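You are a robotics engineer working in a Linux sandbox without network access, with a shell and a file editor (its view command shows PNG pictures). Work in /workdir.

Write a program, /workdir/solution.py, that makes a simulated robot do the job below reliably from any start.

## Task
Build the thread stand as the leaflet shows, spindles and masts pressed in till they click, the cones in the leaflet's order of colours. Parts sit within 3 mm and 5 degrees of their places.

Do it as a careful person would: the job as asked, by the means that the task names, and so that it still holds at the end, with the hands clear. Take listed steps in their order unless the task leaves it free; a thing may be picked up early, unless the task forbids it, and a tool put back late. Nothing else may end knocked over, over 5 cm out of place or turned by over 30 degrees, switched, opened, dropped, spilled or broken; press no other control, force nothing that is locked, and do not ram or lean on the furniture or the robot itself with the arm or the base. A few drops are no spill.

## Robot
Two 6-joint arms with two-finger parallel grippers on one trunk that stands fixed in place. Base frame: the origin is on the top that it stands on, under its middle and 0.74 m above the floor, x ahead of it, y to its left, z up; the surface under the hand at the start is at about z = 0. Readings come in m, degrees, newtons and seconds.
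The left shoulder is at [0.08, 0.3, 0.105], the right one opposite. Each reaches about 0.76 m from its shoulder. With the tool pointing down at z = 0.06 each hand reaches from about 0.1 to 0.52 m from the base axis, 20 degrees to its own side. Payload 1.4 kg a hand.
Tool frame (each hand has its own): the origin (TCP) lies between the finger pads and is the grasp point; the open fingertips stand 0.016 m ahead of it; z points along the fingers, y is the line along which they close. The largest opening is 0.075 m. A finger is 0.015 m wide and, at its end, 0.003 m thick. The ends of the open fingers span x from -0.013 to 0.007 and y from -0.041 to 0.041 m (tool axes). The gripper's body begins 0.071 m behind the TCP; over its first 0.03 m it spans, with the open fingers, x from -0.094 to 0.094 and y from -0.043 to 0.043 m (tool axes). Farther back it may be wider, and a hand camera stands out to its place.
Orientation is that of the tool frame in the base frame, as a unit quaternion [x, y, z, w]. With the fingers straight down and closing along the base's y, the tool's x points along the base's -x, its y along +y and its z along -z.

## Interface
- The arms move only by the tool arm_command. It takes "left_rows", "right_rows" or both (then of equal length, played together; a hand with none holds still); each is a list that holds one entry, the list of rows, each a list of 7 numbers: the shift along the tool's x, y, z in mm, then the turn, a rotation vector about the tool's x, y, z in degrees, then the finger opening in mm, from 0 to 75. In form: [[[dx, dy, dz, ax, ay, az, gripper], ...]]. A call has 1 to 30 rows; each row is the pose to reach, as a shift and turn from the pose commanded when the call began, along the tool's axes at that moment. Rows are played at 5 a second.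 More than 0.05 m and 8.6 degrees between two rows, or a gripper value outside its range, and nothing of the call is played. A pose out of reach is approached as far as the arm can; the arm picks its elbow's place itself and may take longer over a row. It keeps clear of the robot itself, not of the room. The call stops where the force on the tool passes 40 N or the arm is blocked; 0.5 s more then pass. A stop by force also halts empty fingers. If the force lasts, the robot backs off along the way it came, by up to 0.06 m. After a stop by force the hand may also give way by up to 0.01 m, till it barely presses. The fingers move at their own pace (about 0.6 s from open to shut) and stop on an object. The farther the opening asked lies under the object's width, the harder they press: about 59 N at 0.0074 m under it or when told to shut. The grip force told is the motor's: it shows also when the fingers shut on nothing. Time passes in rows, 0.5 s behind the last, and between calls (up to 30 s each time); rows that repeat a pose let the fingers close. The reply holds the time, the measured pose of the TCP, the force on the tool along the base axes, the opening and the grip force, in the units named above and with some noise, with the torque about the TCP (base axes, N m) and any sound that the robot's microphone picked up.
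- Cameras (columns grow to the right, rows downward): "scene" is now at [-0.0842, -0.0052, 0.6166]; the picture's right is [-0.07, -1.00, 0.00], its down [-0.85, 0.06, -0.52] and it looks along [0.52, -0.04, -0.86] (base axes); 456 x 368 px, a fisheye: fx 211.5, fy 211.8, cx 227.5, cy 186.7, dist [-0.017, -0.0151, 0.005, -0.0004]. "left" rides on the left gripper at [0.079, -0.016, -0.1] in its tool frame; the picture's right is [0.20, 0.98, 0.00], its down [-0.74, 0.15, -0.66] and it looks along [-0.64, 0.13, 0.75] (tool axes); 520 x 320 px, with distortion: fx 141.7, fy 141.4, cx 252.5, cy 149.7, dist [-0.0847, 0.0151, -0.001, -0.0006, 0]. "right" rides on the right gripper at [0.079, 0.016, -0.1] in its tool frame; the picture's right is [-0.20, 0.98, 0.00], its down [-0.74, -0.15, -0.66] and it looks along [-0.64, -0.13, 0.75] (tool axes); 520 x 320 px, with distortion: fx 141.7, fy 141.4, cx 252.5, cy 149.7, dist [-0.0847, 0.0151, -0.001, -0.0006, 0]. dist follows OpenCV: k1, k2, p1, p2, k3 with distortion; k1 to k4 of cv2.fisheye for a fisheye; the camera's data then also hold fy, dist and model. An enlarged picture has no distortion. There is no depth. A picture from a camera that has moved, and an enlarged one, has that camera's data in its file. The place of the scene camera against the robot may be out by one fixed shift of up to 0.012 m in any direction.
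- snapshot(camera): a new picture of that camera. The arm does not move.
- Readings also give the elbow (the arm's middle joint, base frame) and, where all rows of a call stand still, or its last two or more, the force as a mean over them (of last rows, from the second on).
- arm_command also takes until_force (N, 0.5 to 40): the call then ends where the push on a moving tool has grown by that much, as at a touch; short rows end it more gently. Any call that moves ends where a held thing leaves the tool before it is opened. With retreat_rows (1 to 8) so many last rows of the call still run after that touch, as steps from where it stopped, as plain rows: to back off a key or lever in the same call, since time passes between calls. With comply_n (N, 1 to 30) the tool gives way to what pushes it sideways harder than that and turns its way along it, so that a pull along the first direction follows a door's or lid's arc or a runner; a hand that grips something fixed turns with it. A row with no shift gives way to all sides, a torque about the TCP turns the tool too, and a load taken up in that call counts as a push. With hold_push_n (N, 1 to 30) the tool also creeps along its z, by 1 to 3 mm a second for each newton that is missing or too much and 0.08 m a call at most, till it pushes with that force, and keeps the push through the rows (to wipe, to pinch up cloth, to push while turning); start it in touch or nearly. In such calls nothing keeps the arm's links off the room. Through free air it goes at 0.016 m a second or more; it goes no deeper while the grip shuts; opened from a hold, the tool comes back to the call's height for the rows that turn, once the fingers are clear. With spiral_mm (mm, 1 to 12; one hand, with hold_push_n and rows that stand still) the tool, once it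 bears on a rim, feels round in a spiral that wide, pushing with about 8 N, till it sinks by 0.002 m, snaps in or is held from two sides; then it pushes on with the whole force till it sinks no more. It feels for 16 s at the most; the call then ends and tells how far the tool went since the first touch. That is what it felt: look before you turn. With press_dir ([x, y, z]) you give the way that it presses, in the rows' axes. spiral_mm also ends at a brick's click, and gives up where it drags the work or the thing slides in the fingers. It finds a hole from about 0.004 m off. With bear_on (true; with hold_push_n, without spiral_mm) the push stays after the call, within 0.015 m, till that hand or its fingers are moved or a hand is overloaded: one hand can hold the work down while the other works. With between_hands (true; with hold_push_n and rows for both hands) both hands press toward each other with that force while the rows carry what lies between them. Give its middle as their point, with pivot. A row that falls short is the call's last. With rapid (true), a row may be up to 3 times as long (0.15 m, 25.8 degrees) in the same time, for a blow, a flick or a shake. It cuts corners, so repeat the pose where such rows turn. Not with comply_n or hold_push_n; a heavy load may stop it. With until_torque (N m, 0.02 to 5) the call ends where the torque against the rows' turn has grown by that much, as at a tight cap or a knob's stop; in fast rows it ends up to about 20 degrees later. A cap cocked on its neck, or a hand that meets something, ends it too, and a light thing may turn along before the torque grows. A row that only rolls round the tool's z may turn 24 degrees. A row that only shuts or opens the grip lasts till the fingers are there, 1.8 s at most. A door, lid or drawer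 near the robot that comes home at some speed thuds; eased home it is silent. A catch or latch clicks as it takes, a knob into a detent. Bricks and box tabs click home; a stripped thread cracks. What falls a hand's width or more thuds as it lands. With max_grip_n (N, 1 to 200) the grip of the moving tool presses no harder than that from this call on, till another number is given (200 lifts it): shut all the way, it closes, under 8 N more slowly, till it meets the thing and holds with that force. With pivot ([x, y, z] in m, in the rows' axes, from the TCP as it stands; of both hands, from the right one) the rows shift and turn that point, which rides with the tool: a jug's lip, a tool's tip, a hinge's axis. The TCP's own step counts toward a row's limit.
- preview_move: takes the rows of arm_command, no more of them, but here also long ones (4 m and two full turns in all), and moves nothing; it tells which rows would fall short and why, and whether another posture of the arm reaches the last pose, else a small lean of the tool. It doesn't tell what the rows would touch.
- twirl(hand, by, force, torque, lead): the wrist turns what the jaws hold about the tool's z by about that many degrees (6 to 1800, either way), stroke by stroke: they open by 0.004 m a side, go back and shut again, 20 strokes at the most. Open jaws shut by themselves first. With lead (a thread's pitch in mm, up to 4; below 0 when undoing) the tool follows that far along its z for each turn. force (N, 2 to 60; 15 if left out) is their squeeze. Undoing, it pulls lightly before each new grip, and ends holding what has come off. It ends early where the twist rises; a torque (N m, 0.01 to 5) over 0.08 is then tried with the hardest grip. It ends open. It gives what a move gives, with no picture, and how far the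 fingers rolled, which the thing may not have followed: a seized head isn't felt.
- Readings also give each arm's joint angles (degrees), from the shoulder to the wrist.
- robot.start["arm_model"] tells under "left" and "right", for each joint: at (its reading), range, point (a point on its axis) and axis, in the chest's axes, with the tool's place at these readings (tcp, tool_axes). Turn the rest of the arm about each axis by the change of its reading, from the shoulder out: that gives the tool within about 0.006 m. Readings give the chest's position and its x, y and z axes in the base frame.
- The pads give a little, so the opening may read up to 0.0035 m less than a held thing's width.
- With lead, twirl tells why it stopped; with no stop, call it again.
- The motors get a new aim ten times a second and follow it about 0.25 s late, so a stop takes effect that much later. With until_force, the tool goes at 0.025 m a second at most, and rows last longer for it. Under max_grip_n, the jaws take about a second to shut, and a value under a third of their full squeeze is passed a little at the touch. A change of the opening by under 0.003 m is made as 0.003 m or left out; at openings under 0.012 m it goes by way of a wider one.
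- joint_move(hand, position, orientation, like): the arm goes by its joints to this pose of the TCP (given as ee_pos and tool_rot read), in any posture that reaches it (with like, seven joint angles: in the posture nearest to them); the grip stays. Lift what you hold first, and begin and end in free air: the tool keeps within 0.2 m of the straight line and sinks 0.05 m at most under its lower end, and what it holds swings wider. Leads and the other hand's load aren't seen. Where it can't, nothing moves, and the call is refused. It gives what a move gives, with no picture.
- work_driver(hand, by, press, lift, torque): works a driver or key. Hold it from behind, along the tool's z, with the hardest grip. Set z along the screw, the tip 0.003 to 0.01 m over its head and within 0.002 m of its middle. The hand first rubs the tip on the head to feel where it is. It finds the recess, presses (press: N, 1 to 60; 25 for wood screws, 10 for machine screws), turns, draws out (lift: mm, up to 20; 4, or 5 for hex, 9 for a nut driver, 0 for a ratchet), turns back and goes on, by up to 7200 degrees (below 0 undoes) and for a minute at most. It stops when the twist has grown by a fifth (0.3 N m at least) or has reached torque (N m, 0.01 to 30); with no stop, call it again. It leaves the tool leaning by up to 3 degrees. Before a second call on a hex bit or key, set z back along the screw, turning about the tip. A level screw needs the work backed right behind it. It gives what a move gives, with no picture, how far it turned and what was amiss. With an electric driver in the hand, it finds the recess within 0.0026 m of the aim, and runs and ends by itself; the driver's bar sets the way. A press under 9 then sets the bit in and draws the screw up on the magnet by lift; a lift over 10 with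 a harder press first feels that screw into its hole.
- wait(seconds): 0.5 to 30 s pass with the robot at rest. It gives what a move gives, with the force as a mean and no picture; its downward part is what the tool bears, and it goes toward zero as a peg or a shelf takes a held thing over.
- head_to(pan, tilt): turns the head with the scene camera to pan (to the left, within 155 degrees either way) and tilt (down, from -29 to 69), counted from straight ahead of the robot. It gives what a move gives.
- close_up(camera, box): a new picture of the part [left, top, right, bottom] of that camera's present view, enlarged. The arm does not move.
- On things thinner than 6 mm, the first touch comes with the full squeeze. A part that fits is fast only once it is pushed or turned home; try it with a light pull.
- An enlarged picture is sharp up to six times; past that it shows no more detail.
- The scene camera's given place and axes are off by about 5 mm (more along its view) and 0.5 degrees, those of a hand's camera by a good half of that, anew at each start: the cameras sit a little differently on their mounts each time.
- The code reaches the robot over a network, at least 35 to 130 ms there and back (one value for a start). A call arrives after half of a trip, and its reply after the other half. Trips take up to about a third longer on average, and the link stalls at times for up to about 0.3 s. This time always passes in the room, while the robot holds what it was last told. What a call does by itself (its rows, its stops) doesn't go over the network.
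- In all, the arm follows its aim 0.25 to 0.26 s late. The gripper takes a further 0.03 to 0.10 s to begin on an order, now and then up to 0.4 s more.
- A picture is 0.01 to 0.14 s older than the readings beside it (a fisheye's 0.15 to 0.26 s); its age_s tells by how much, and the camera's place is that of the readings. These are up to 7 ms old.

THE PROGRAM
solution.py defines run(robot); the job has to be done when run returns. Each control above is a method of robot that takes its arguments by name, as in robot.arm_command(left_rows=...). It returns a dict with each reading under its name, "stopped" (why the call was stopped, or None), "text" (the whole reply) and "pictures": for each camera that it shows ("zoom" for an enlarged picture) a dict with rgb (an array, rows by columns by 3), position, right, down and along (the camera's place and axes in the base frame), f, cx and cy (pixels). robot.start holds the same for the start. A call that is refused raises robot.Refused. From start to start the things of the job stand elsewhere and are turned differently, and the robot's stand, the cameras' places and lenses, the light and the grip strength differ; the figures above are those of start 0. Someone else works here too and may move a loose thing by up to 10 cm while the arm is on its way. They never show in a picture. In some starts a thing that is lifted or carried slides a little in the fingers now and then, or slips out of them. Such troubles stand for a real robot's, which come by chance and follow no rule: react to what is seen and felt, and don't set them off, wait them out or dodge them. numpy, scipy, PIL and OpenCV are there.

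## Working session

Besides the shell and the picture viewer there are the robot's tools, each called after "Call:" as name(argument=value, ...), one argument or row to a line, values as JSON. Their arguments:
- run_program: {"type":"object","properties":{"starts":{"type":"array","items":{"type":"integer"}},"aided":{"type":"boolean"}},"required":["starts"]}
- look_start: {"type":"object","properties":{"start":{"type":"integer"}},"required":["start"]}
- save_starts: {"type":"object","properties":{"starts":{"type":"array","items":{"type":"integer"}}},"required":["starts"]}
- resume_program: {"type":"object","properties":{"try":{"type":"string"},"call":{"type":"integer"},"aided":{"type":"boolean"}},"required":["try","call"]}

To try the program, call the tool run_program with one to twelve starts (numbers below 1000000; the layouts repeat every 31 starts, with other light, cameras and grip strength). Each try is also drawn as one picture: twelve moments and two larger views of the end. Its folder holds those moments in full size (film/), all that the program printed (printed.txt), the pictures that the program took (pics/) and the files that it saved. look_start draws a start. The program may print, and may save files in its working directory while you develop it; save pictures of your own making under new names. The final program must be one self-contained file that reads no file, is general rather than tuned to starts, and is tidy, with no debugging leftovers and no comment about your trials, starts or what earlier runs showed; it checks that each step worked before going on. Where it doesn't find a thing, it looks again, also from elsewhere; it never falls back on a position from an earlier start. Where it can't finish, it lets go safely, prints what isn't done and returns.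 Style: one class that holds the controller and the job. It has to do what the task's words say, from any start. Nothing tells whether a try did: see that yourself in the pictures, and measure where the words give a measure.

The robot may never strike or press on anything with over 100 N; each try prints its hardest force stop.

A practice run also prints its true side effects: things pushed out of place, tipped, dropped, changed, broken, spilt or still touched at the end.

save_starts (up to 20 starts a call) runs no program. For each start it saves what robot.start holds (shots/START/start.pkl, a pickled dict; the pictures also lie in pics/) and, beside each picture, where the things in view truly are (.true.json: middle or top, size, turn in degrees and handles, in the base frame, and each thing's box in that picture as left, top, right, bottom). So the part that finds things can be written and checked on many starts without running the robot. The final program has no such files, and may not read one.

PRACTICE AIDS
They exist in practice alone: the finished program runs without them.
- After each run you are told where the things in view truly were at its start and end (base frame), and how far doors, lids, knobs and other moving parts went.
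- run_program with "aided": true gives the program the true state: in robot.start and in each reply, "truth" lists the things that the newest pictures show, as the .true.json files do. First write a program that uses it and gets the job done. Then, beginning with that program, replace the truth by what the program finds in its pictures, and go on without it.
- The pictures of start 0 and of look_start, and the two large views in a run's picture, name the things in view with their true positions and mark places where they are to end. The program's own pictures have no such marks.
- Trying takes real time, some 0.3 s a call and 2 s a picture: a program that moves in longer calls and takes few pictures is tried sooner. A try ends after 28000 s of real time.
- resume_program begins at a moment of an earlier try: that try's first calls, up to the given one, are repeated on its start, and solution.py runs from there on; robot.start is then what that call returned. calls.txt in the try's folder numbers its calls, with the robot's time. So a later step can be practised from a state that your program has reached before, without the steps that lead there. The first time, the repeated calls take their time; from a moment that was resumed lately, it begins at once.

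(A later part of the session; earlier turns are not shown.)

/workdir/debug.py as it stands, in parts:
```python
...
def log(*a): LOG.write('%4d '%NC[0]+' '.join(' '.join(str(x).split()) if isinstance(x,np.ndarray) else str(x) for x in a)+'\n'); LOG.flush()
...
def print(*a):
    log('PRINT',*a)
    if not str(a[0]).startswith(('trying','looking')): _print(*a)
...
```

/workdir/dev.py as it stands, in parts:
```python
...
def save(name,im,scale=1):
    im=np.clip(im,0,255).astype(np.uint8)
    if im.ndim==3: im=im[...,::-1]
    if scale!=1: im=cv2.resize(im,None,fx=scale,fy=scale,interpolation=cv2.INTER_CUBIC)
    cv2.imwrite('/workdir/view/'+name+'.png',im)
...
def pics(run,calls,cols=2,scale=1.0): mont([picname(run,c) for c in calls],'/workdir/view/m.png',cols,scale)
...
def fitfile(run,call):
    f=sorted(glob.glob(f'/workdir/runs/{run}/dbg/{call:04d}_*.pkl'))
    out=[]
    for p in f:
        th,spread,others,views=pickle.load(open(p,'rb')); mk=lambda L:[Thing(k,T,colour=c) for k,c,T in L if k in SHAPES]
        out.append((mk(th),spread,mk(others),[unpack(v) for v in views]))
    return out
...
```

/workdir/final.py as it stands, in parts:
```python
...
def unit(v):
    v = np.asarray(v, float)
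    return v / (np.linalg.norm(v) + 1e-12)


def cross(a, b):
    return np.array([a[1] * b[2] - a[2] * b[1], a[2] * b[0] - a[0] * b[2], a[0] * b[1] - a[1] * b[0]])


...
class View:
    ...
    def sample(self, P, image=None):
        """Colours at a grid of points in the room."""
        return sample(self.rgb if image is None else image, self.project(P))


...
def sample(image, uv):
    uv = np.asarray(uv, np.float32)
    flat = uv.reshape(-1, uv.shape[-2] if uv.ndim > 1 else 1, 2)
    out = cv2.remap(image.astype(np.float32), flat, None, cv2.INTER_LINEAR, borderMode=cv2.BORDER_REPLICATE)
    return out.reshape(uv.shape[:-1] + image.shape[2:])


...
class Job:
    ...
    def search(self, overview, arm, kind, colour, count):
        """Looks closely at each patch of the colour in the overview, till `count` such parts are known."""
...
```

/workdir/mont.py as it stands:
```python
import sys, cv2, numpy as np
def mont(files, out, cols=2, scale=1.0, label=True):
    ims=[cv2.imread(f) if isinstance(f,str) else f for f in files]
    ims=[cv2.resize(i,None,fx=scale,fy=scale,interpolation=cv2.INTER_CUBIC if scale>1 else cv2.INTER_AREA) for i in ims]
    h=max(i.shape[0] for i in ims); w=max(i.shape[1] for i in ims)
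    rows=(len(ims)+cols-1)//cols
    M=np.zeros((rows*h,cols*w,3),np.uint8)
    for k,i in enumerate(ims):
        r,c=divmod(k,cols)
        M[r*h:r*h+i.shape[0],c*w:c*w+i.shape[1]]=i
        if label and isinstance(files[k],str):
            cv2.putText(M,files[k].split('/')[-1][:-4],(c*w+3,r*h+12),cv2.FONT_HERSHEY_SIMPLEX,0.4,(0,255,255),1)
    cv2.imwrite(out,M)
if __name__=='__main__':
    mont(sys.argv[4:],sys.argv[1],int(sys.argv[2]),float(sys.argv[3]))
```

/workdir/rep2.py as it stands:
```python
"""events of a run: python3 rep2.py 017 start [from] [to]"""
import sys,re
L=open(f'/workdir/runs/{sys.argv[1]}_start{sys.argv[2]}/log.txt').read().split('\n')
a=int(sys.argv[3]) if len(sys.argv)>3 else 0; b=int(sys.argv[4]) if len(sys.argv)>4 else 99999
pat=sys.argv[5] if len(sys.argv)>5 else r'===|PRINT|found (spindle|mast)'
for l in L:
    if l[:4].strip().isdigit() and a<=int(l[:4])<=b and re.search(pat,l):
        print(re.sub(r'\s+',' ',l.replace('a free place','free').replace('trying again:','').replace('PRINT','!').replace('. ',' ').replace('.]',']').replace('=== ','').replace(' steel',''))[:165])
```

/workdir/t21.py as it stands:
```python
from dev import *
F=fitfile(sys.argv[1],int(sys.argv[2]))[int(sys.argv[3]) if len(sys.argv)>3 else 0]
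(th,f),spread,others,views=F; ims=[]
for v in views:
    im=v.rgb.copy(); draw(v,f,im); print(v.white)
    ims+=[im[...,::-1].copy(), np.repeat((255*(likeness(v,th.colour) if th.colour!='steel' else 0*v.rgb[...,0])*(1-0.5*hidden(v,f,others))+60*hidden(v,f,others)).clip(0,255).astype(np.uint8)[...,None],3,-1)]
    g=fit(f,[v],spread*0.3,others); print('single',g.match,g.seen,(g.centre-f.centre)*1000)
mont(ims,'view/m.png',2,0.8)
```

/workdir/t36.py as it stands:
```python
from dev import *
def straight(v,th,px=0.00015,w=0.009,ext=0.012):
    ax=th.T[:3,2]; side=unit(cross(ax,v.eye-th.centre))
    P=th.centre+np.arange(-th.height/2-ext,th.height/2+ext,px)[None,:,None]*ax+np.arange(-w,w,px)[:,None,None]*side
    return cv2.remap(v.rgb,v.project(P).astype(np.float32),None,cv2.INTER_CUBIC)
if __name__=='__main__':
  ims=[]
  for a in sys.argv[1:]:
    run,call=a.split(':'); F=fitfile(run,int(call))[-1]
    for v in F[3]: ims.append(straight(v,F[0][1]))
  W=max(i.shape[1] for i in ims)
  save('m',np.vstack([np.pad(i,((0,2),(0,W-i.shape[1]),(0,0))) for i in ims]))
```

View /workdir/view/m.png

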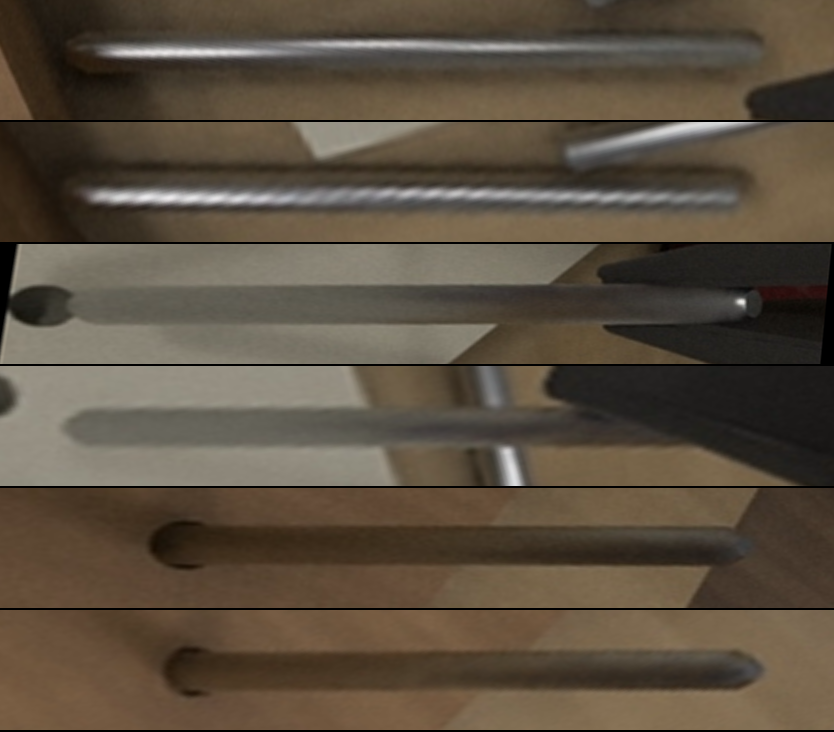

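```bash
cd /workdir && python3 - <<'E'
import glob,re
# lying-spindle two-view fits with truth
for d in sorted(glob.glob('runs/017_start*')):
    try: L=open(d+'/log.txt').read().split('\n')
    except: continue
    seen=set()
    for l in L:
        m=re.search(r'fit spindle.*nv 2.*lean ([\d.]+) (TE.*)',l)
        if m and 45<float(m.group(1))<135 and l[:4] not in seen: seen.add(l[:4])
    print(d[5:],sorted(int(x) for x in seen))
E
python3 rep2.py 017 32 63 100 'fit|press|dip|snap'
cat > t37.py <<'E'
from t36 import *
ims=[]
for a in sys.argv[1:]:
    run,call=a.split(':'); F=fitfile('017_start'+run,int(call))[-1]
    for v in F[3]:
        im=straight(v,F[0][1],0.00008,0.006,0.008); ims.append(np.hstack([im[:,:230],np.zeros((im.shape[0],3,3)),im[:,-230:]]))
ims=[np.pad(i,((0,3),(0,10),(0,0))) for i in ims]
save('m',np.vstack([np.hstack(ims[k:k+2]) for k in range(0,len(ims),2)]))
E
```

```text
017_start31 [300, 309, 311, 313, 320, 367]
017_start32 [289, 293]
017_start33 []
017_start34 [357]
017_start35 [309]
017_start37 [259]
017_start39 [345, 355, 390]
017_start40 [167, 176, 338, 378]
017_start44 [165]
017_start46 [314]
017_start47 [153, 248]
 67 fit spindle d [ 0.3 -0.1 -0 ] [ 0 -0.3 0 ] m 0.74 s 0.64 dr [-0 0.8 -0.5] nv 2 c [ 249.2 -354.2 70.5] lean 0.6 TE [-0.5 0.2 -0.5] 0
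 76 fit spindle d [ 0.4 1.2 -0.7] [ 0.7 -0.2 -0.1] m 0.70 s 0.57 dr [-0.2 -0.1 -0.1] nv 2 c [376.9 8.8 95.2] lean 0.5 TE [-0.6 -0.6 -0.8] 0
 80 fit spindle d [ 0 0 -0.1] [ 0 -0 -0.1] m 0.70 s 0.57 dr [-0.1 -0 -0 ] nv 2 c [376.8 8.8 95.1] lean 0.5 TE [-0.7 -0.6 -0.9] 0
 88 fit spindle d [ 0.3 0.5 -0.3] [-0.2 0.1 -0.1] m 0.67 s 0.56 dr [-0 -0 -0] nv 2 c [377.4 11.2 85.5] lean 0.4 TE [-0.2 -0.2 -1.5] 0
 89 dip [0.6 1 4.9] -> [ 0.5 -0.2 -5.6]
 91 press [ 0.7 -0.5 4.1] F [-1.3 -0.7 2.2] w 4.8
 92 press [ 0.9 -1 1.2] F [0.2 0.2 5.7] w 4.8
 93 TEXT ['heard: snap'] w 0.0751 0.0048
 93 press [ 0.4 -0.9 -3.2] F [0.3 0 6.7] w 4.8
 94 press [ 1.3 -0.3 -2 ] F [3.2 2.5 2.9] w 4.8
```

```bash
cd /workdir && python3 t37.py 32:88 32:360 31:367 34:357 35:309 37:259 39:345 44:165 46:314 47:153 40:167
```

```text
(no output)
```

View /workdir/view/m.png

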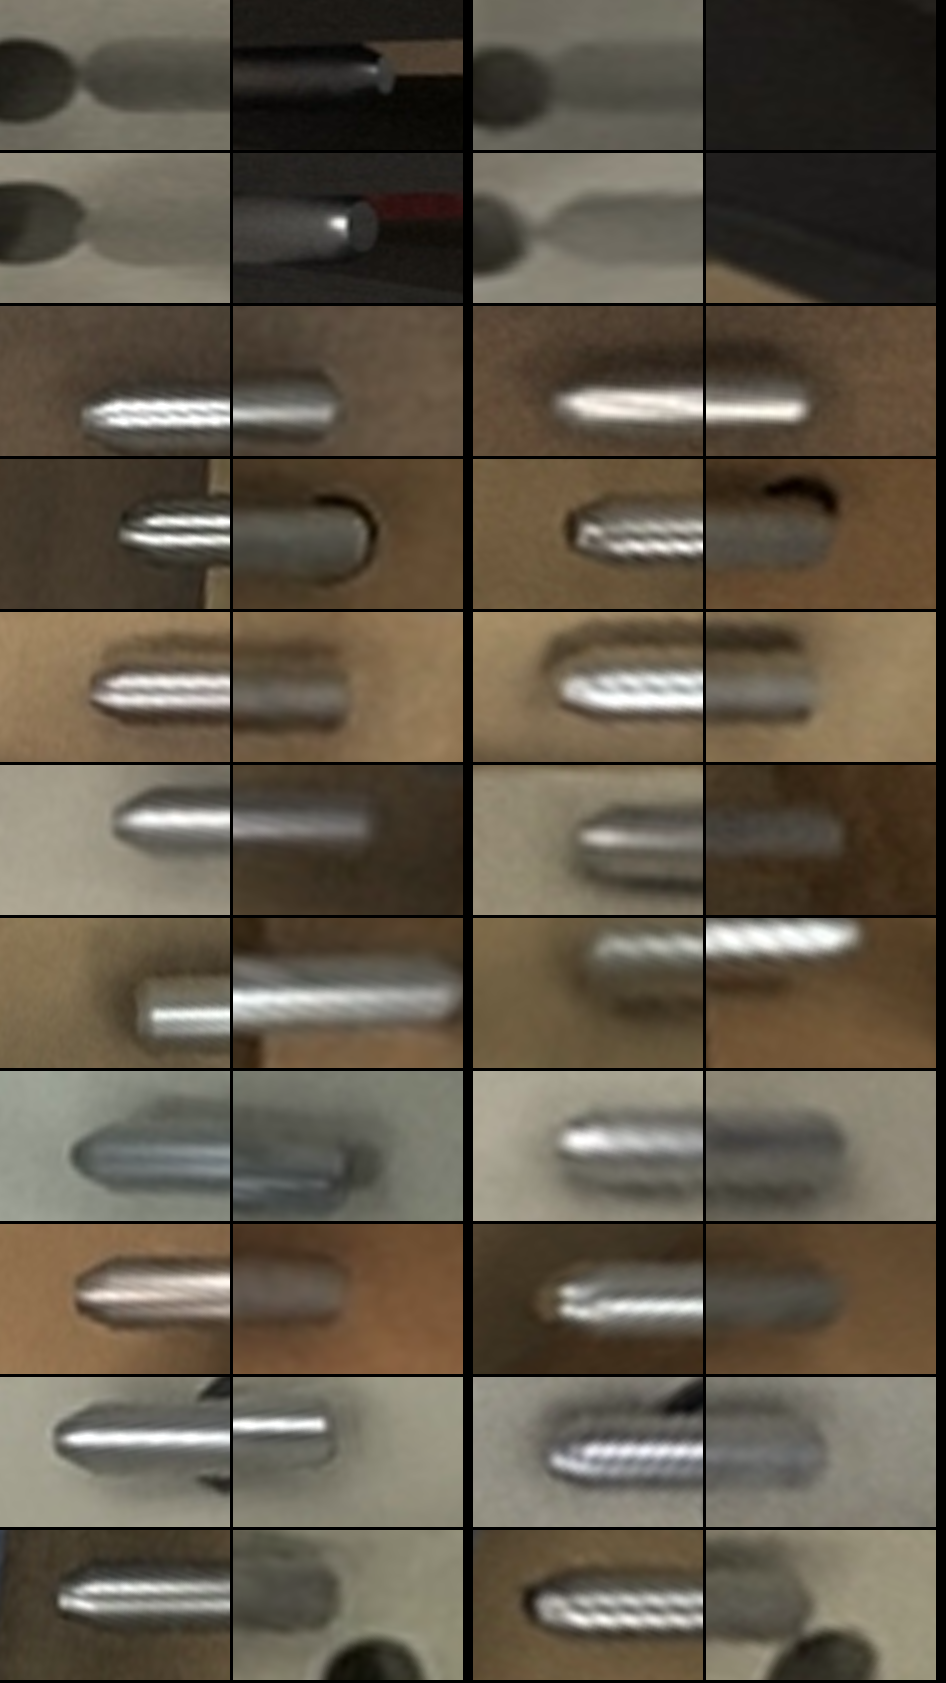

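```bash
cd /workdir && cat > t38.py <<'E'
from t36 import *
S=[('32',293,-1),('32',289,-1),('31',367,-1),('34',357,-1),('35',309,-1),('37',259,-1),('39',345,1),('39',355,0),('39',390,0),('44',165,-1),('46',314,-1),('47',153,-1),('47',248,0),('40',167,-1),('40',176,-1),('40',338,0),('40',378,0),('31',300,0),('31',313,0),('32',360,-1),('32',88,1)]
def taper(view,rod,end):
    """How much the rod's outline and gleam draw together, over some millimetres, at this end (1 or -1)."""
    ahead=end*rod.T[:3,2]; side=unit(cross(ahead,view.eye-rod.centre))
    t,s=np.arange(-0.013,0.006,0.0002),np.arange(-0.007,0.007,0.0002)
    P=rod.centre+(rod.height/2+t)[:,None,None]*ahead+s[:,None]*side
    patch=cv2.GaussianBlur(np.log(view.sample(P)+20),(0,0),SIG)
    dt,ds=np.gradient(patch,axis=(0,1))
    tt,ts,ss=(ndimage.gaussian_filter((a*b).sum(-1),1.5) for a,b in ((dt,dt),(dt,ds),(ds,ds)))
    slant,strength=np.degrees(np.arctan2(2*ts,ss-tt))/2,np.hypot(2*ts,ss-tt)
    strength=strength/(strength+C)
    up,down=(ndimage.uniform_filter(strength*np.exp(-((slant-a)/W)**2),(20,9)) for a in (A,-A))
    return np.sqrt(np.maximum(np.roll(up,-10,axis=1)*np.roll(down,10,axis=1),0))[10:-10,20:-20].max()
D=[]
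for run,call,lab in S:
    F=fitfile('017_start'+run,call)[-1]; D.append((run,call,lab,F[0][1],F[3]))
for SIG,C,A,W in ((1.5,0.001,19,8),(2,0.0005,19,8),(1.5,0.003,19,8),(1.5,0.001,17,6)):
    print(SIG,C,A,W)
    for k in (0,1): print('  ',' '.join('%s%+d:%2d/%2d'%(r,l,100*taper(V[k],rod,-1),100*taper(V[k],rod,1)) for r,c,l,rod,V in D))
E
python3 t38.py
```

```text
1.5 0.001 19 8
   32-1:29/17 32-1:48/10 31-1:35/ 8 34-1:29/21 35-1:21/ 7 37-1:24/10 39+1: 9/10 39+0:13/ 2 39+0:12/21 44-1:23/22 46-1:33/20 47-1:24/ 8 47+0:17/ 5 40-1:34/13 40-1:42/ 6 40+0:21/13 40+0:27/12 31+0:32/17 31+0:38/ 3 32-1:11/21 32+1:21/16
   32-1:25/12 32-1:24/11 31-1:24/11 34-1:50/18 35-1:46/13 37-1:26/15 39+1: 8/ 7 39+0:15/ 7 39+0:13/27 44-1:23/15 46-1:39/11 47-1:33/ 9 47+0:43/ 6 40-1:48/10 40-1:34/ 3 40+0:39/ 9 40+0:38/ 9 31+0:29/16 31+0:14/ 8 32-1:23/ 4 32+1: 6/ 1
2 0.0005 19 8
   32-1:33/20 32-1:55/15 31-1:35/10 34-1:30/23 35-1:23/ 8 37-1:25/14 39+1:11/ 9 39+0:13/ 2 39+0:16/21 44-1:28/24 46-1:37/25 47-1:25/12 47+0:17/ 6 40-1:36/15 40-1:42/ 5 40+0:21/14 40+0:28/13 31+0:37/22 31+0:36/ 4 32-1:16/25 32+1:25/14
   32-1:32/15 32-1:30/13 31-1:28/12 34-1:53/23 35-1:52/14 37-1:30/19 39+1:10/10 39+0:17/ 9 39+0:16/32 44-1:25/18 46-1:40/15 47-1:36/13 47+0:45/ 7 40-1:50/14 40-1:36/ 5 40+0:41/11 40+0:40/11 31+0:32/20 31+0:17/11 32-1:27/ 6 32+1: 7/ 1
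1.5 0.003 19 8
   32-1:21/10 32-1:39/ 5 31-1:28/ 6 34-1:24/16 35-1:18/ 4 37-1:20/ 7 39+1: 6/ 8 39+0:10/ 1 39+0: 8/15 44-1:16/14 46-1:28/11 47-1:20/ 5 47+0:13/ 4 40-1:29/ 8 40-1:34/ 4 40+0:16/ 9 40+0:20/10 31+0:25/ 9 31+0:32/ 1 32-1: 5/18 32+1:16/14
   32-1:18/ 7 32-1:18/ 6 31-1:18/ 9 34-1:41/12 35-1:38/ 9 37-1:19/11 39+1: 6/ 4 39+0:11/ 4 39+0:10/22 44-1:17/ 8 46-1:35/ 5 47-1:25/ 4 47+0:35/ 2 40-1:40/ 5 40-1:27/ 1 40+0:32/ 6 40+0:31/ 7 31+0:20/10 31+0:11/ 5 32-1:14/ 2 32+1: 3/ 0
1.5 0.001 17 6
   32-1:23/15 32-1:43/ 9 31-1:31/ 7 34-1:26/18 35-1:18/ 6 37-1:18/ 7 39+1: 6/ 7 39+0: 9/ 2 39+0: 9/17 44-1:13/15 46-1:20/18 47-1:17/ 6 47+0:12/ 3 40-1:28/12 40-1:37/ 6 40+0:18/10 40+0:22/10 31+0:27/15 31+0:29/ 3 32-1: 9/17 32+1:16/13
   32-1:21/10 32-1:20/ 7 31-1:20/ 9 34-1:38/15 35-1:37/12 37-1:19/11 39+1: 7/ 6 39+0:12/ 5 39+0:10/23 44-1:17/14 46-1:33/11 47-1:25/ 7 47+0:35/ 5 40-1:42/ 9 40-1:29/ 2 40+0:38/ 7 40+0:32/ 7 31+0:26/15 31+0:11/ 7 32-1:17/ 4 32+1: 3/ 1
```

```bash
cd /workdir && for s in 34 35 37 39 40 44 46 47; do echo "-- $s"; python3 rep2.py 017 $s 0 1400 '=== .*(lean ([4-9][0-9]|1[0-9][0-9]) |free)|PRINT|found (spindle|mast)|TEXT.*(force on|blocked)' | grep -v "tool (forced)" | head -$([ $s = 39 ] && echo 24 || echo 11); done
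```

```text
-- 34
 130 ! FORCED DROP spindle p[ 286 -337 184] hd -0 tilt 17
 159 found spindle [ 233.6 -337.6 41.6] lean 89 match 0.58 seen 0.98 TE [-3.1 -0.5 2.6] 90 6s
 263 ! FORCED DROP spindle p[ 410 -313 122] hd 15 tilt 44
 353 spindle -> free 21s cost 19.5 right [ 234 -338 42] lean 89 grip 80/85 | take 9.4 p[ 267 -336 57] hd -177 tilt 9 open 30 | put 7.0 p[ 356 -346 105] hd 40 tilt 80
 647 ! spindle 4 does not go in
 855 ! spindle 4 does not go in
 903 found spindle [ 465.7 -322.5 40.9] lean 91 match 0.57 seen 1.00 TE none 5s
1134 ! spindle 4 does not go in
1338 ! spindle 4 does not go in
-- 35
 119 ! FORCED DROP spindle p[ 350 -248 236] hd 21 tilt 23
 148 found spindle [ 293.7 -283.2 8.6] lean 89 match 0.65 seen 1.00 TE [-1.6 2.1 -0.4] 90 6s
 275 ! FORCED DROP spindle p[ 392 -315 162] hd -3 tilt 49
 305 found spindle [ 433.3 -430.9 8 ] lean 90 match 0.73 seen 1.00 TE none 6s
 305 spindle -> spindle 4 20s cost 13.2 right [ 294 -283 9] lean 89 grip 80/85 | take 7.2 p[ 327 -281 24] hd -176 tilt 9 open 21 | put 2.9 p[ 352 -155 99] hd 50 tilt
 527 TEXT ['stopped in row 2 (right hand): the force on the tool passed its limit at 50 N (the readings are from after the stop); the commanded pose is now the measu
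 527 ! the right arm stopped: stopped in row 2 (right hand): the force on the tool passed its limit at 50 N (the readings are from after the stop); the commanded pos
 707 ! spindle 4 does not go in
 943 ! spindle 4 does not go in
 967 TEXT ['stopped in row 2 (right hand): the arm was blocked; the commanded pose is now the measured one'] w 0.075 0.0042
 967 ! the right arm stopped: stopped in row 2 (right hand): the arm was blocked; the commanded pose is now the measured one
-- 37
 133 ! FORCED DROP spindle p[ 276 -344 155] hd 1 tilt 14
 226 ! FORCED DROP spindle p[ 398 -273 143] hd 22 tilt 23
 255 found spindle [ 394.1 -252.2 32.4] lean 91 match 0.69 seen 0.83 TE none 6s
 255 spindle -> spindle 4 19s cost 16.7 right [ 394 -252 32] lean 91 grip 65/73 | take 13.4 p[ 392 -276 48] hd 75 tilt 27 open 21 | put 1.0 p[ 347 -162 87] hd 40 til
 480 ! spindle 4 does not go in
 681 ! spindle 4 does not go in
 978 ! spindle 5 does not go in
1184 ! spindle 5 does not go in
-- 39
 164 ! FORCED DROP spindle p[ 410 -229 374] hd -4 tilt 53
 193 found spindle [ 438.4 -285.3 22.5] lean 67 match 0.59 seen 1.00 TE [-3.5 -0.1 -3.5] 70 6s
 294 ! FORCED DROP spindle p[ 352 -162 157] hd 51 tilt 25
 341 spindle -> free 28s cost 21.7 right [ 438 -285 23] lean 67 grip 100/48 | take 4.1 p[ 436 -277 34] hd -76 tilt 34 open 21 | put 13.6 p[130 -72 17] hd 91 tilt 10
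 385 found spindle [128.1 -72 1.7] lean 91 match 0.70 seen 1.00 TE [-2.4 -1.7 -1.3] 90 7s
 385 spindle -> free 28s cost 15.2 right [128 -72 2] lean 91 grip 70/72 | take 7.1 p[128 -50 17] hd -89 tilt 21 open 30 | put 5.7 p[ 300 -357 92] hd 12 tilt 70
 543 ! FORCED DROP holder p[ 462 -252 81] hd 15 tilt 10
 712 ! FORCED DROP cone p[249 113 120] hd 69 tilt 17
 818 cone yellow -> free 32s cost 14.5 left [304 324 20] lean 96 grip 90/58 | take 1.1 p[303 335 26] hd -87 tilt 6 open 61 | put 10.2 p[312 163 31] hd -134 tilt 5
 839 cone yellow -> cone 2 1s cost 6.3 left [302 159 25] lean 95 grip 60/72 | take 1.9 p[319 177 30] hd -133 tilt 35 open 59 | put 1.3 p[349 -39 106] hd -89 tilt 60
 965 ! FORCED DROP mast p[ 473 -339 192] hd -3 tilt 24
 991 found mast [ 365.1 -278.6 32.5] lean 93 match 0.55 seen 0.93 TE none 6s
 991 mast -> mast 2 8s cost 9.9 right [ 365 -279 32] lean 93 grip 90/135 | take 1.0 p[ 417 -279 43] hd 180 tilt 3 open 35 | put 5.6 p[ 346 -269 149] hd 51 tilt 90
 995 ! a mast lies otherwise than thought
 999 mast -> free 11s cost 19.1 right [ 363 -279 31] lean 87 grip 70/140 | take 5.6 p[ 308 -281 48] hd 24 tilt 18 open 35 | put 9.5 p[266 115 25] hd 46 tilt 20
1022 ! the fingers did not close on the mast
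1047 found mast [ 365.1 -278.6 32.5] lean 93 match 0.55 seen 0.93 TE none 7s
1047 mast -> mast 2 9s cost 9.9 right [ 365 -279 32] lean 93 grip 90/135 | take 1.2 p[ 417 -279 43] hd 180 tilt 3 open 35 | put 5.5 p[ 346 -269 149] hd 51 tilt 90
1055 ! the fingers did not close on the mast
1080 found mast [ 365.1 -278.6 32.4] lean 93 match 0.55 seen 0.93 TE none 6s
1080 mast -> mast 2 10s cost 12.9 right [ 365 -279 32] lean 93 grip 90/135 | take 4.1 p[ 417 -279 43] hd 180 tilt 3 open 35 | put 5.4 p[ 346 -269 149] hd 51 tilt 90
1084 ! a mast lies otherwise than thought
1088 mast -> free 12s cost 19.6 right [ 363 -279 31] lean 87 grip 50/126 | take 7.0 p[ 322 -281 46] hd 10 tilt 38 open 35 | put 9.6 p[275 125 24] hd 46 tilt 40
1103 ! a mast is not where it was
-- 40
 133 ! FORCED DROP spindle p[ 354 -262 253] hd 19 tilt 27
 163 found spindle [ 307.3 -265.6 32.9] lean 89 match 0.67 seen 1.00 TE [-0 0.2 -0.1] 90 6s
 163 spindle -> free 18s cost 25.8 right [ 307 -266 33] lean 89 grip 90/82 | take 9.4 p[ 338 -263 47] hd 6 tilt 1 open 30 | put 13.2 p[155 -60 16] hd -13 tilt 0
 207 found spindle [132.7 -84.2 2.4] lean 88 match 0.65 seen 1.00 TE [-2.6 2.5 -0.6] 90 6s
 263 ! FORCED DROP spindle p[ 379 -319 160] hd 16 tilt 14
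 294 found spindle [ 425.4 -295.7 9.9] lean 90 match 0.55 seen 1.00 TE [-3.2 2.9 0.9] 90 6s
 333 spindle -> free 24s cost 12.3 right [133 -84 2] lean 88 grip 80/85 | take 1.3 p[155 -59 18] hd -132 tilt 8 open 30 | put 7.9 p[ 357 -372 105] hd 43 tilt 80
 342 ! the fingers did not close on the spindle
 373 found spindle [133.5 -85.2 1.8] lean 89 match 0.63 seen 1.00 TE [-1.9 2.5 -1.2] 90 7s
 373 spindle -> spindle 4 29s cost 15.1 left [133 -85 2] lean 89 grip 70/72 | take 5.6 p[148 -70 18] hd -134 tilt 19 open 30 | put 7.1 p[ 343 -169 86] hd -7 tilt 70
 413 TEXT ['stopped in row 2 (left hand): the arm was blocked; the commanded pose is now the measured one'] w 0.0046 0.03
-- 44
 131 ! FORCED DROP spindle p[ 387 -137 146] hd 55 tilt 15
 160 found spindle [381.4 -77.3 31.9] lean 92 match 0.69 seen 0.98 TE [-3 2.1 -1.1] 90 7s
 160 spindle -> spindle 2 20s cost 19.5 right [381 -77 32] lean 92 grip 55/77 | take 16.6 p[ 390 -103 47] hd 108 tilt 37 open 30 | put 0.8 p[368 -62 91] hd 60 tilt 5
 366 ! spindle 2 does not go in
 592 ! spindle 2 does not go in
 677 ! FORCED DROP spindle p[ 399 -293 158] hd 18 tilt 14
 706 found spindle [ 440 -295.5 8.6] lean 91 match 0.54 seen 1.00 TE [-4.1 5.5 -0.4] 90 6s
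 962 ! spindle 4 does not go in
1249 ! spindle 4 does not go in
-- 46
 106 ! FORCED DROP spindle p[ 282 -376 227] hd -16 tilt 23
 135 found spindle [ 253.5 -346.1 40.9] lean 90 match 0.64 seen 1.00 TE [ 0.1 -0.8 1.9] 90 6s
 280 ! FORCED DROP spindle p[ 394 -281 146] hd 20 tilt 24
 310 found spindle [ 341 -327.1 9.1] lean 90 match 0.65 seen 1.00 TE none 6s
 310 spindle -> free 28s cost 23.2 right [ 253 -346 41] lean 90 grip 80/85 | take 12.6 p[ 279 -369 56] hd 139 tilt 10 open 30 | put 7.5 p[ 341 -376 105] hd 37 tilt 8
 601 ! spindle 4 does not go in
 846 ! spindle 4 does not go in
1156 ! spindle 4 does not go in
-- 47
 119 ! FORCED DROP spindle p[363 -39 195] hd 60 tilt 23
 148 found spindle [334.9 -78.2 31.9] lean 92 match 0.69 seen 1.00 TE [-2 0.6 -1.1] 90 6s
 148 spindle -> spindle 2 18s cost 27.8 left [335 -78 32] lean 92 grip 55/93 | take 24.3 p[364 -46 47] hd -125 tilt 37 open 15 | put 0.9 p[350 -31 107] hd -70 tilt 5
 195 TEXT ['stopped in row 2 (left hand): the arm was blocked; the commanded pose is now the measured one'] w 0.0044 0.0296
 195 ! the left arm stopped: stopped in row 2 (left hand): the arm was blocked; the commanded pose is now the measured one
 242 TEXT ['stopped in row 2 (left hand): the arm was blocked; the commanded pose is now the measured one'] w 0.0042 0.0296
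 242 ! the left arm stopped: stopped in row 2 (left hand): the arm was blocked; the commanded pose is now the measured one
```

```bash
cd /workdir && python3 rep2.py 017 40 333 343 '.' | cut -c1-150; echo; python3 rep2.py 017 39 991 1023 '.' | cut -c1-150; python3 t21.py 017_start39 1003 2>&1 | tail -2
```

```text
 333 fit holder d [0 0 0] [0 0 0] m 0.49 s 0.64 dr [0 0 0] nv 1 c [ 584.9 -402 30.7] lean 0.6 TE [-0.9 -1.1 -0.3] 0
 333 spindle -> free 24s cost 12.3 right [133 -84 2] lean 88 grip 80/85 | take 1.3 p[155 -59 18] hd -132 tilt 8 open 30 | put 7.9 p[ 357 -372 105] hd 
 335 travel right p[163 -51 92] hd -132 tilt 8 err [ 0.2 -0.8 0.9] 0.1s
 336 reg True [0.6 0.8 0.3] 2
 338 fit spindle d [ 0.7 -1.6 -0.1] [ 0.6 -0.3 0.6] m 0.57 s 1.00 dr [-1.2 0.4 -0.7] nv 2 c [133.1 -85.5 2.8] lean 87.7 TE [-2.3 1.2 -0.2] 90
 338 fit spindle d [-0.8 -1.3 3.1] [ 0.3 0.6 -0.2] m 0.56 s 1.00 dr [-1.5 0.4 0.2] nv 2 c [132 -85.6 5.4] lean 88.5 TE [-3.3 1.1 2.4] 90
 338 fit spindle d [ 2.9 -1.2 1.5] [-0.2 1.1 -0.3] m 0.58 s 1.00 dr [ 0.7 1 -0.1] nv 2 c [135.1 -87 6.1] lean 89.5 TE [-0.3 -0.3 3.1] 90
 339 glide [164.7 -55.5 76.6] err [-1.5 0.4 -0.1] F [-1 0.8 1.3] w 30.8
 340 glide [160.3 -60.3 32.1] err [-0.5 -1.3 0.2] F [-0.3 -0.2 0.8] w 30.8
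 340 settle 0 [ 0.5 1.3 -0.2]
 341 glide [159.2 -61.5 17 ] err [0.1 0.4 6.3] F [1.7 1.8 7.3] w 30.4
 342 fingers 0.0
 342 ! the fingers did not close on the spindle
 343 fingers 30.0

 991 found mast [ 365.1 -278.6 32.5] lean 93 match 0.55 seen 0.93 TE none 6s
 991 mast -> mast 2 8s cost 9.9 right [ 365 -279 32] lean 93 grip 90/135 | take 1.0 p[ 417 -279 43] hd 180 tilt 3 open 35 | put 5.6 p[ 346 -269 149] h
 992 travel right p[ 417 -279 113] hd 180 tilt 3 err [-1 -2.5 0.1] 0.1s
 993 reg True [ 1.2 0.1 -0.1] 3
 995 fit mast d [-0 -0.2 -0.3] [0.4 0.2 0.2] m 0.52 s 0.82 dr [-0.1 -0.4 0.1] nv 2 c [ 365 -278.6 31.9] lean 93.3 TE none
 995 fit mast d [ 0.4 -0.5 -1 ] [1.4 0.1 0.2] m 0.51 s 0.81 dr [-0.1 -0.2 -0.2] nv 2 c [ 365.5 -278.8 31.4] lean 93.2 TE none
 995 fit mast d [-0.6 0.3 0.7] [-0.1 0.4 -0.2] m 0.51 s 0.81 dr [-0.9 -0.2 -0.5] nv 2 c [ 364.8 -278.7 31.6] lean 93.6 TE none
 995 fit mast d [-1.5 -0.5 -0.6] [ 0 -0.1 -0.1] m 0.52 s 0.82 dr [-0.5 -0.4 -0.1] nv 2 c [ 363.5 -278.9 31.3] lean 86.8 TE none
 995 ! a mast lies otherwise than thought
 996 travel right p[ 8 -667 289] hd -98 tilt 33 err [-0.5 -1.2 -0.8] 0.1s
 998 insp cone d [-0.1 -0.1 -1.1] lean 0.4 match 0.70 seen 1.00
 998 insp cone d [-0.3 0.3 -0.5] lean 0.7 match 0.70 seen 1.00
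 998 insp cone d [ 0.4 -0.1 0.5] lean 0.9 match 0.57 seen 1.00
 998 insp cone d [0 0.2 0.6] lean 0.7 match 0.66 seen 1.00
 998 insp cone d [-0.3 0 0 ] lean 0.5 match 0.73 seen 1.00
 998 insp mast d [-0 0 -0.6] lean 0.9 match 0.72 seen 0.71
 999 mast -> free 11s cost 19.1 right [ 363 -279 31] lean 87 grip 70/140 | take 5.6 p[ 308 -281 48] hd 24 tilt 18 open 35 | put 9.5 p[266 115 25] hd 4
 999 hover right (array([-0.1, -0.1, 0.2]), np.float64(-1.0638858149817558), 25)
1000 travel right p[ 273 -206 230] hd -1 tilt 25 err [-2.3 -2.6 -2.6] 0.1s
1001 reg True [1 0.8 0.9] 0
1001 hover right (array([ 0 , -0.1, 0.2]), np.float64(26.653822045362006), 35)
1002 travel right p[ 352 -154 270] hd 27 tilt 35 err [-1.4 -0.5 -2.1] 0.0s
1003 reg True [-0.5 0.6 -0.1] 1
1003 hover right (array([0 , 0 , 0.2]), np.float64(13.00092200789313), 40)
1004 travel right p[350 -74 230] hd 13 tilt 40 err [-0.2 -2.4 -0.6] 0.0s
1005 reg True [ 0.5 -0.4 0.4] 0
1005 hover right (array([ 0.1, -0.1, 0.2]), np.float64(35.89002543846899), 25)
1006 travel right p[ 403 -202 230] hd 36 tilt 25 err [-0 -0.4 0.2] 0.0s
1007 reg True [-0 -0.2 -0 ] 0
1007 hover right (array([ 0 , -0.3, 0.2]), np.float64(45.81397196761485), 15)
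1008 travel right p[ 358 -404 250] hd 9 tilt 30 err [-2.5 1.1 -1.4] 0.0s
1009 reg True [-1.4 -1.7 -2 ] 7
1010 travel right p[ 8 -667 289] hd -98 tilt 33 err [ 2.5 1.9 -0.7] 0.1s
1011 travel right p[ 286 -291 119] hd 24 tilt 18 err [-0.5 -3.1 0.1] 0.1s
1012 reg True [-0.4 -1.6 -1.5] 3
1014 fit mast d [ 2.3 -0.3 -1.8] [-0.1 1.3 -0.6] m 0.50 s 0.46 dr [0 0 0] nv 2 c [ 365.4 -278.8 31.3] lean 85.4 TE none
1014 fit mast d [ 2.1 -2.8 -7.5] [-0.8 5.2 -2.3] m 0.54 s 0.44 dr [0 0 0] nv 2 c [ 365.9 -278.7 31.2] lean 81.6 TE none
1014 fit mast d [0 0 0] [0 0 0] m 0.54 s 0.45 dr [0 0 0] nv 2 c [ 365.9 -278.7 31.2] lean 81.6 TE none
1014 fit mast d [-0.4 -0.1 -0.2] [-0 0.2 -0.2] m 0.50 s 0.45 dr [0 0 0] nv 2 c [ 365.5 -279.1 30.7] lean 98.6 TE none
1015 travel right p[ 282 -286 122] hd 15 tilt 23 err [-0.9 0.3 -0.5] 0.0s
1016 reg True [-0 -0.1 0 ] 1
1018 fit mast d [ 1.9 -1.2 -2.6] [ 0.1 1.6 -0.7] m 0.55 s 0.45 dr [0 0 0] nv 2 c [ 368.2 -278.9 30.9] lean 80.0 TE none
1018 fit mast d [ 0.6 -0.1 -1 ] [-0.4 2.3 -0.7] m 0.54 s 0.45 dr [0 0 0] nv 2 c [ 367.1 -277.8 33.5] lean 79.3 TE none
1018 fit mast d [ 0.5 -0.8 -0.5] [ 0.2 0.2 -0.6] m 0.55 s 0.45 dr [0 0 0] nv 2 c [ 367.7 -277.8 33.4] lean 79.0 TE none
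1018 fit mast d [-0.5 -0.2 -1.1] [-0.1 -0.6 0.1] m 0.51 s 0.44 dr [0 0 0] nv 2 c [ 367.9 -279 30.6] lean 99.4 TE none
1019 glide [ 291.6 -283.4 106.2] err [-0.8 -0.1 -1.7] F [-0.8 -0.3 1.2] w 34.7
1020 glide [ 308.4 -278.7 64.7] err [-1 -0.7 -0.4] F [-0.3 -0.8 0.7] w 34.7
1020 settle 0 [1 0.7 0.4]
1021 glide [ 312.6 -277.5 50.3] err [-0.7 -0.6 -1 ] F [ 0 -0.6 0.6] w 34.7
1022 fingers 0.0
1022 ! the fingers did not close on the mast
1023 fingers 35.0
      ~~~~~~~~~~~~~~~~~~~~~~~~~~~~~~~~~~~~~^^^^^^^^^^^^^^^^^^^^^^^^^^^^^^^^^^^^^^^^^^^^
IndexError: list index out of range
```

```bash
cd /workdir && ls runs/017_start39/dbg/0995*jpg runs/017_start40/dbg/0338*jpg; python3 - <<'E'
import cv2,numpy as np,glob
a=cv2.imread(sorted(glob.glob('runs/017_start39/dbg/0995*jpg'))[0]); b=cv2.imread(sorted(glob.glob('runs/017_start40/dbg/0338*jpg'))[-1])
W=max(a.shape[1],b.shape[1]); cv2.imwrite('view/m.png',np.vstack([np.pad(i,((0,0),(0,W-i.shape[1]),(0,0))) for i in (a,b)]))
E
```

```text
runs/017_start39/dbg/0995_134_mast.jpg
runs/017_start39/dbg/0995_135_mast.jpg
runs/017_start39/dbg/0995_136_mast.jpg
runs/017_start39/dbg/0995_137_mast.jpg
runs/017_start40/dbg/0338_057_spindle.jpg
runs/017_start40/dbg/0338_058_spindle.jpg
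runs/017_start40/dbg/0338_059_spindle.jpg
```

View /workdir/view/m.png

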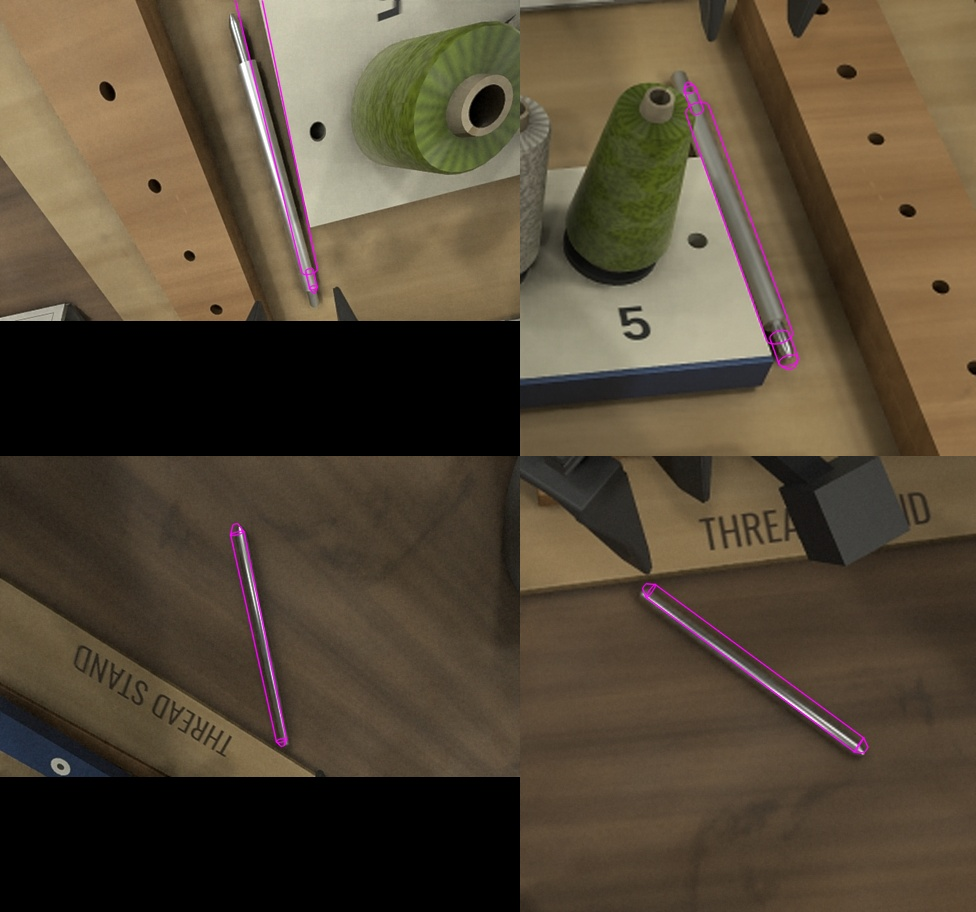

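```bash
cd /workdir && ls runs/017_start33/film | tail -3; python3 - <<'E'
from dev import *
L=open('runs/017_start33/calls.txt').read().split('\n')
print([ (l.split()[0],l.split()[-1][:5]) for l in L if l[:1].isdigit() and 474<=int(l.split()[0])<=482])
E
python3 rep2.py 017 33 474 563 'hover|fit spindle' | awk '{print $1,$2,$3,$4,$5,$6,$7,$8,$9,$10,$11,$12,$13,$14,$15,$16}' | head -24
```

```text
09_629s.png
10_699s.png
11_737s.png
[('474', 'arm_c'), ('475', 'arm_c'), ('476', 'arm_c'), ('477', 'arm_c'), ('478', 'close'), ('479', 'close'), ('480', 'close'), ('481', 'close'), ('482', 'close')]
482 fit spindle d [-0.1 -0.1 0 ] [-0.5 0.1 0 ] m 0.18 s 0.69
483 fit spindle d [0 0.1 0 ] [-1.1 0.5 -0 ] m 0.15 s 0.69
484 fit spindle d [ 0 -0 -0] [0.5 0.6 0 ] m 0.28 s 0.69
485 fit spindle d [0.1 0 0 ] [-0 1.4 -0 ] m 0.16 s 0.72
486 fit spindle d [ 0.1 -0.1 0 ] [ 2.1 0.3 -0 ] m 0.16
487 fit spindle d [-0.3 -0.6 0.4] [ 6.6 -2.9 0 ] m 0.30 s 0.74
488 fit spindle d [ 0 -0.2 0 ] [1.2 1 0 ] m 0.15 s
503 hover right ([0.06, -0.28, 0.21], 0, 25)        
509 hover right ([0.09, -0.15, 0.21], 70, 25)        
517 hover right ([-0.12, -0.3, 0.21], -10, 25)        
523 hover right ([-0.2, -0.1, 0.21], 80, 25)        
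532 hover left ([0.09, 0.2, 0.21], -70, 25)        
540 hover left ([0.03, 0.3, 0.21], 0, 25)        
549 hover left ([-0.15, 0.4, 0.21], 30, 25)        
554 hover left ([-0.2, 0.12, 0.21], -80, 25)        
```

```bash
cd /workdir && python3 -c "
from dev import *
pics('017_start33',[479,504,510,524],2,1.0)"
```

```text
(no output)
```

View /workdir/view/m.png

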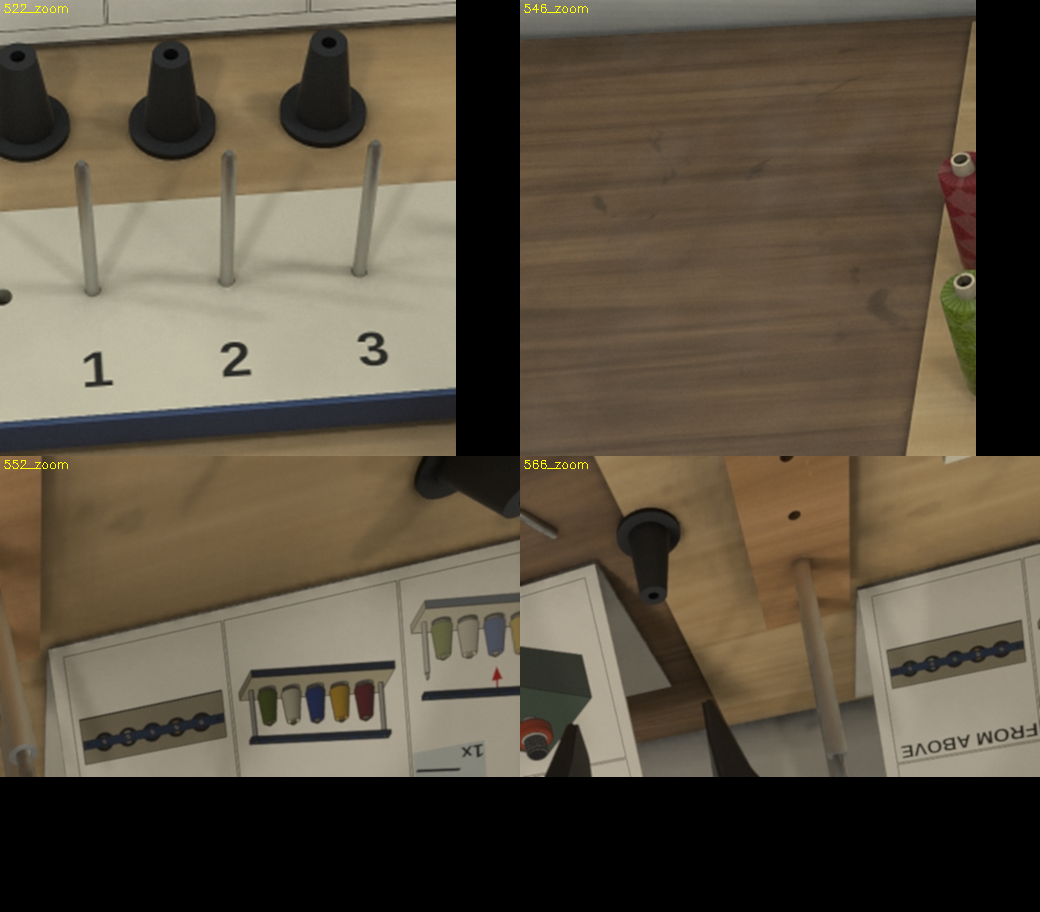

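```bash
cd /workdir && python3 - <<'E'
import cv2,glob
im=cv2.imread('runs/017_start33/film.png'); print(im.shape)
h=im.shape[0]; cv2.imwrite('view/m.png',im[int(h*0.55):])
E
```

```text
(1000, 1280, 3)
```

View /workdir/view/m.png

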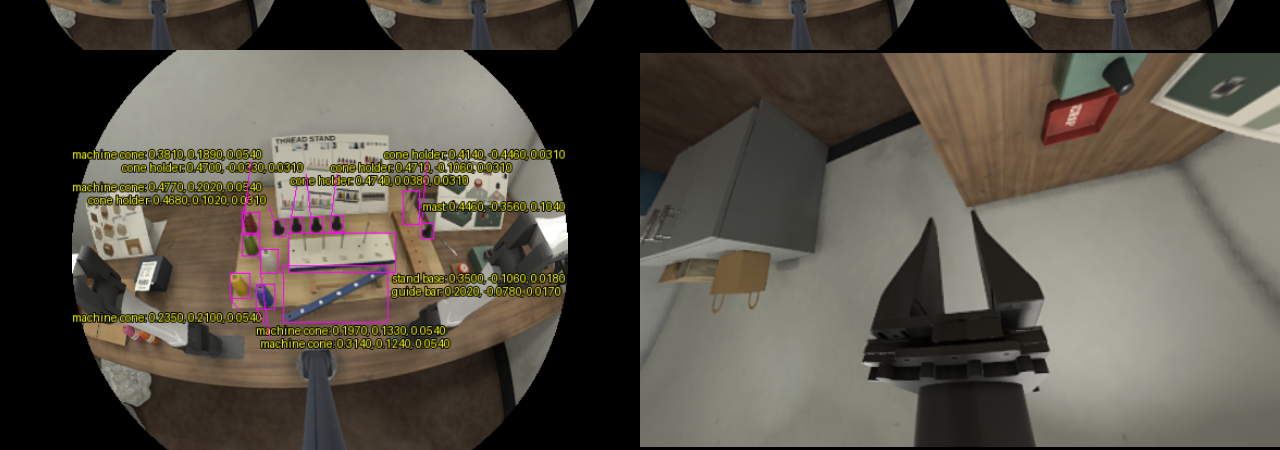

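```bash
cd /workdir && python3 - <<'E'
import cv2,numpy as np,glob
L=[cv2.imread(sorted(glob.glob(f'runs/017_start33/dbg/{c:04d}*jpg'))[0]) for c in (487,488,486)]
cv2.imwrite('view/m.png',np.hstack(L))
E
ls runs/017_start33/pics | sed -n '1,8p' | tr '\n' ' '; ls runs/017_start33/pics/*.png | wc -l;  grep -c "close_up\|snapshot" runs/017_start33/calls.txt; head -5 runs/017_start33/calls.txt
```

```text
000_left.json 000_left.png 000_right.json 000_right.png 000_scene.json 000_scene.png 004_zoom.json 004_zoom.png 537
534
1 2.8 s arm_command
2 5.8 s arm_command
3 5.9 s close_up
4 10.9 s arm_command
5 13.7 s arm_command
```

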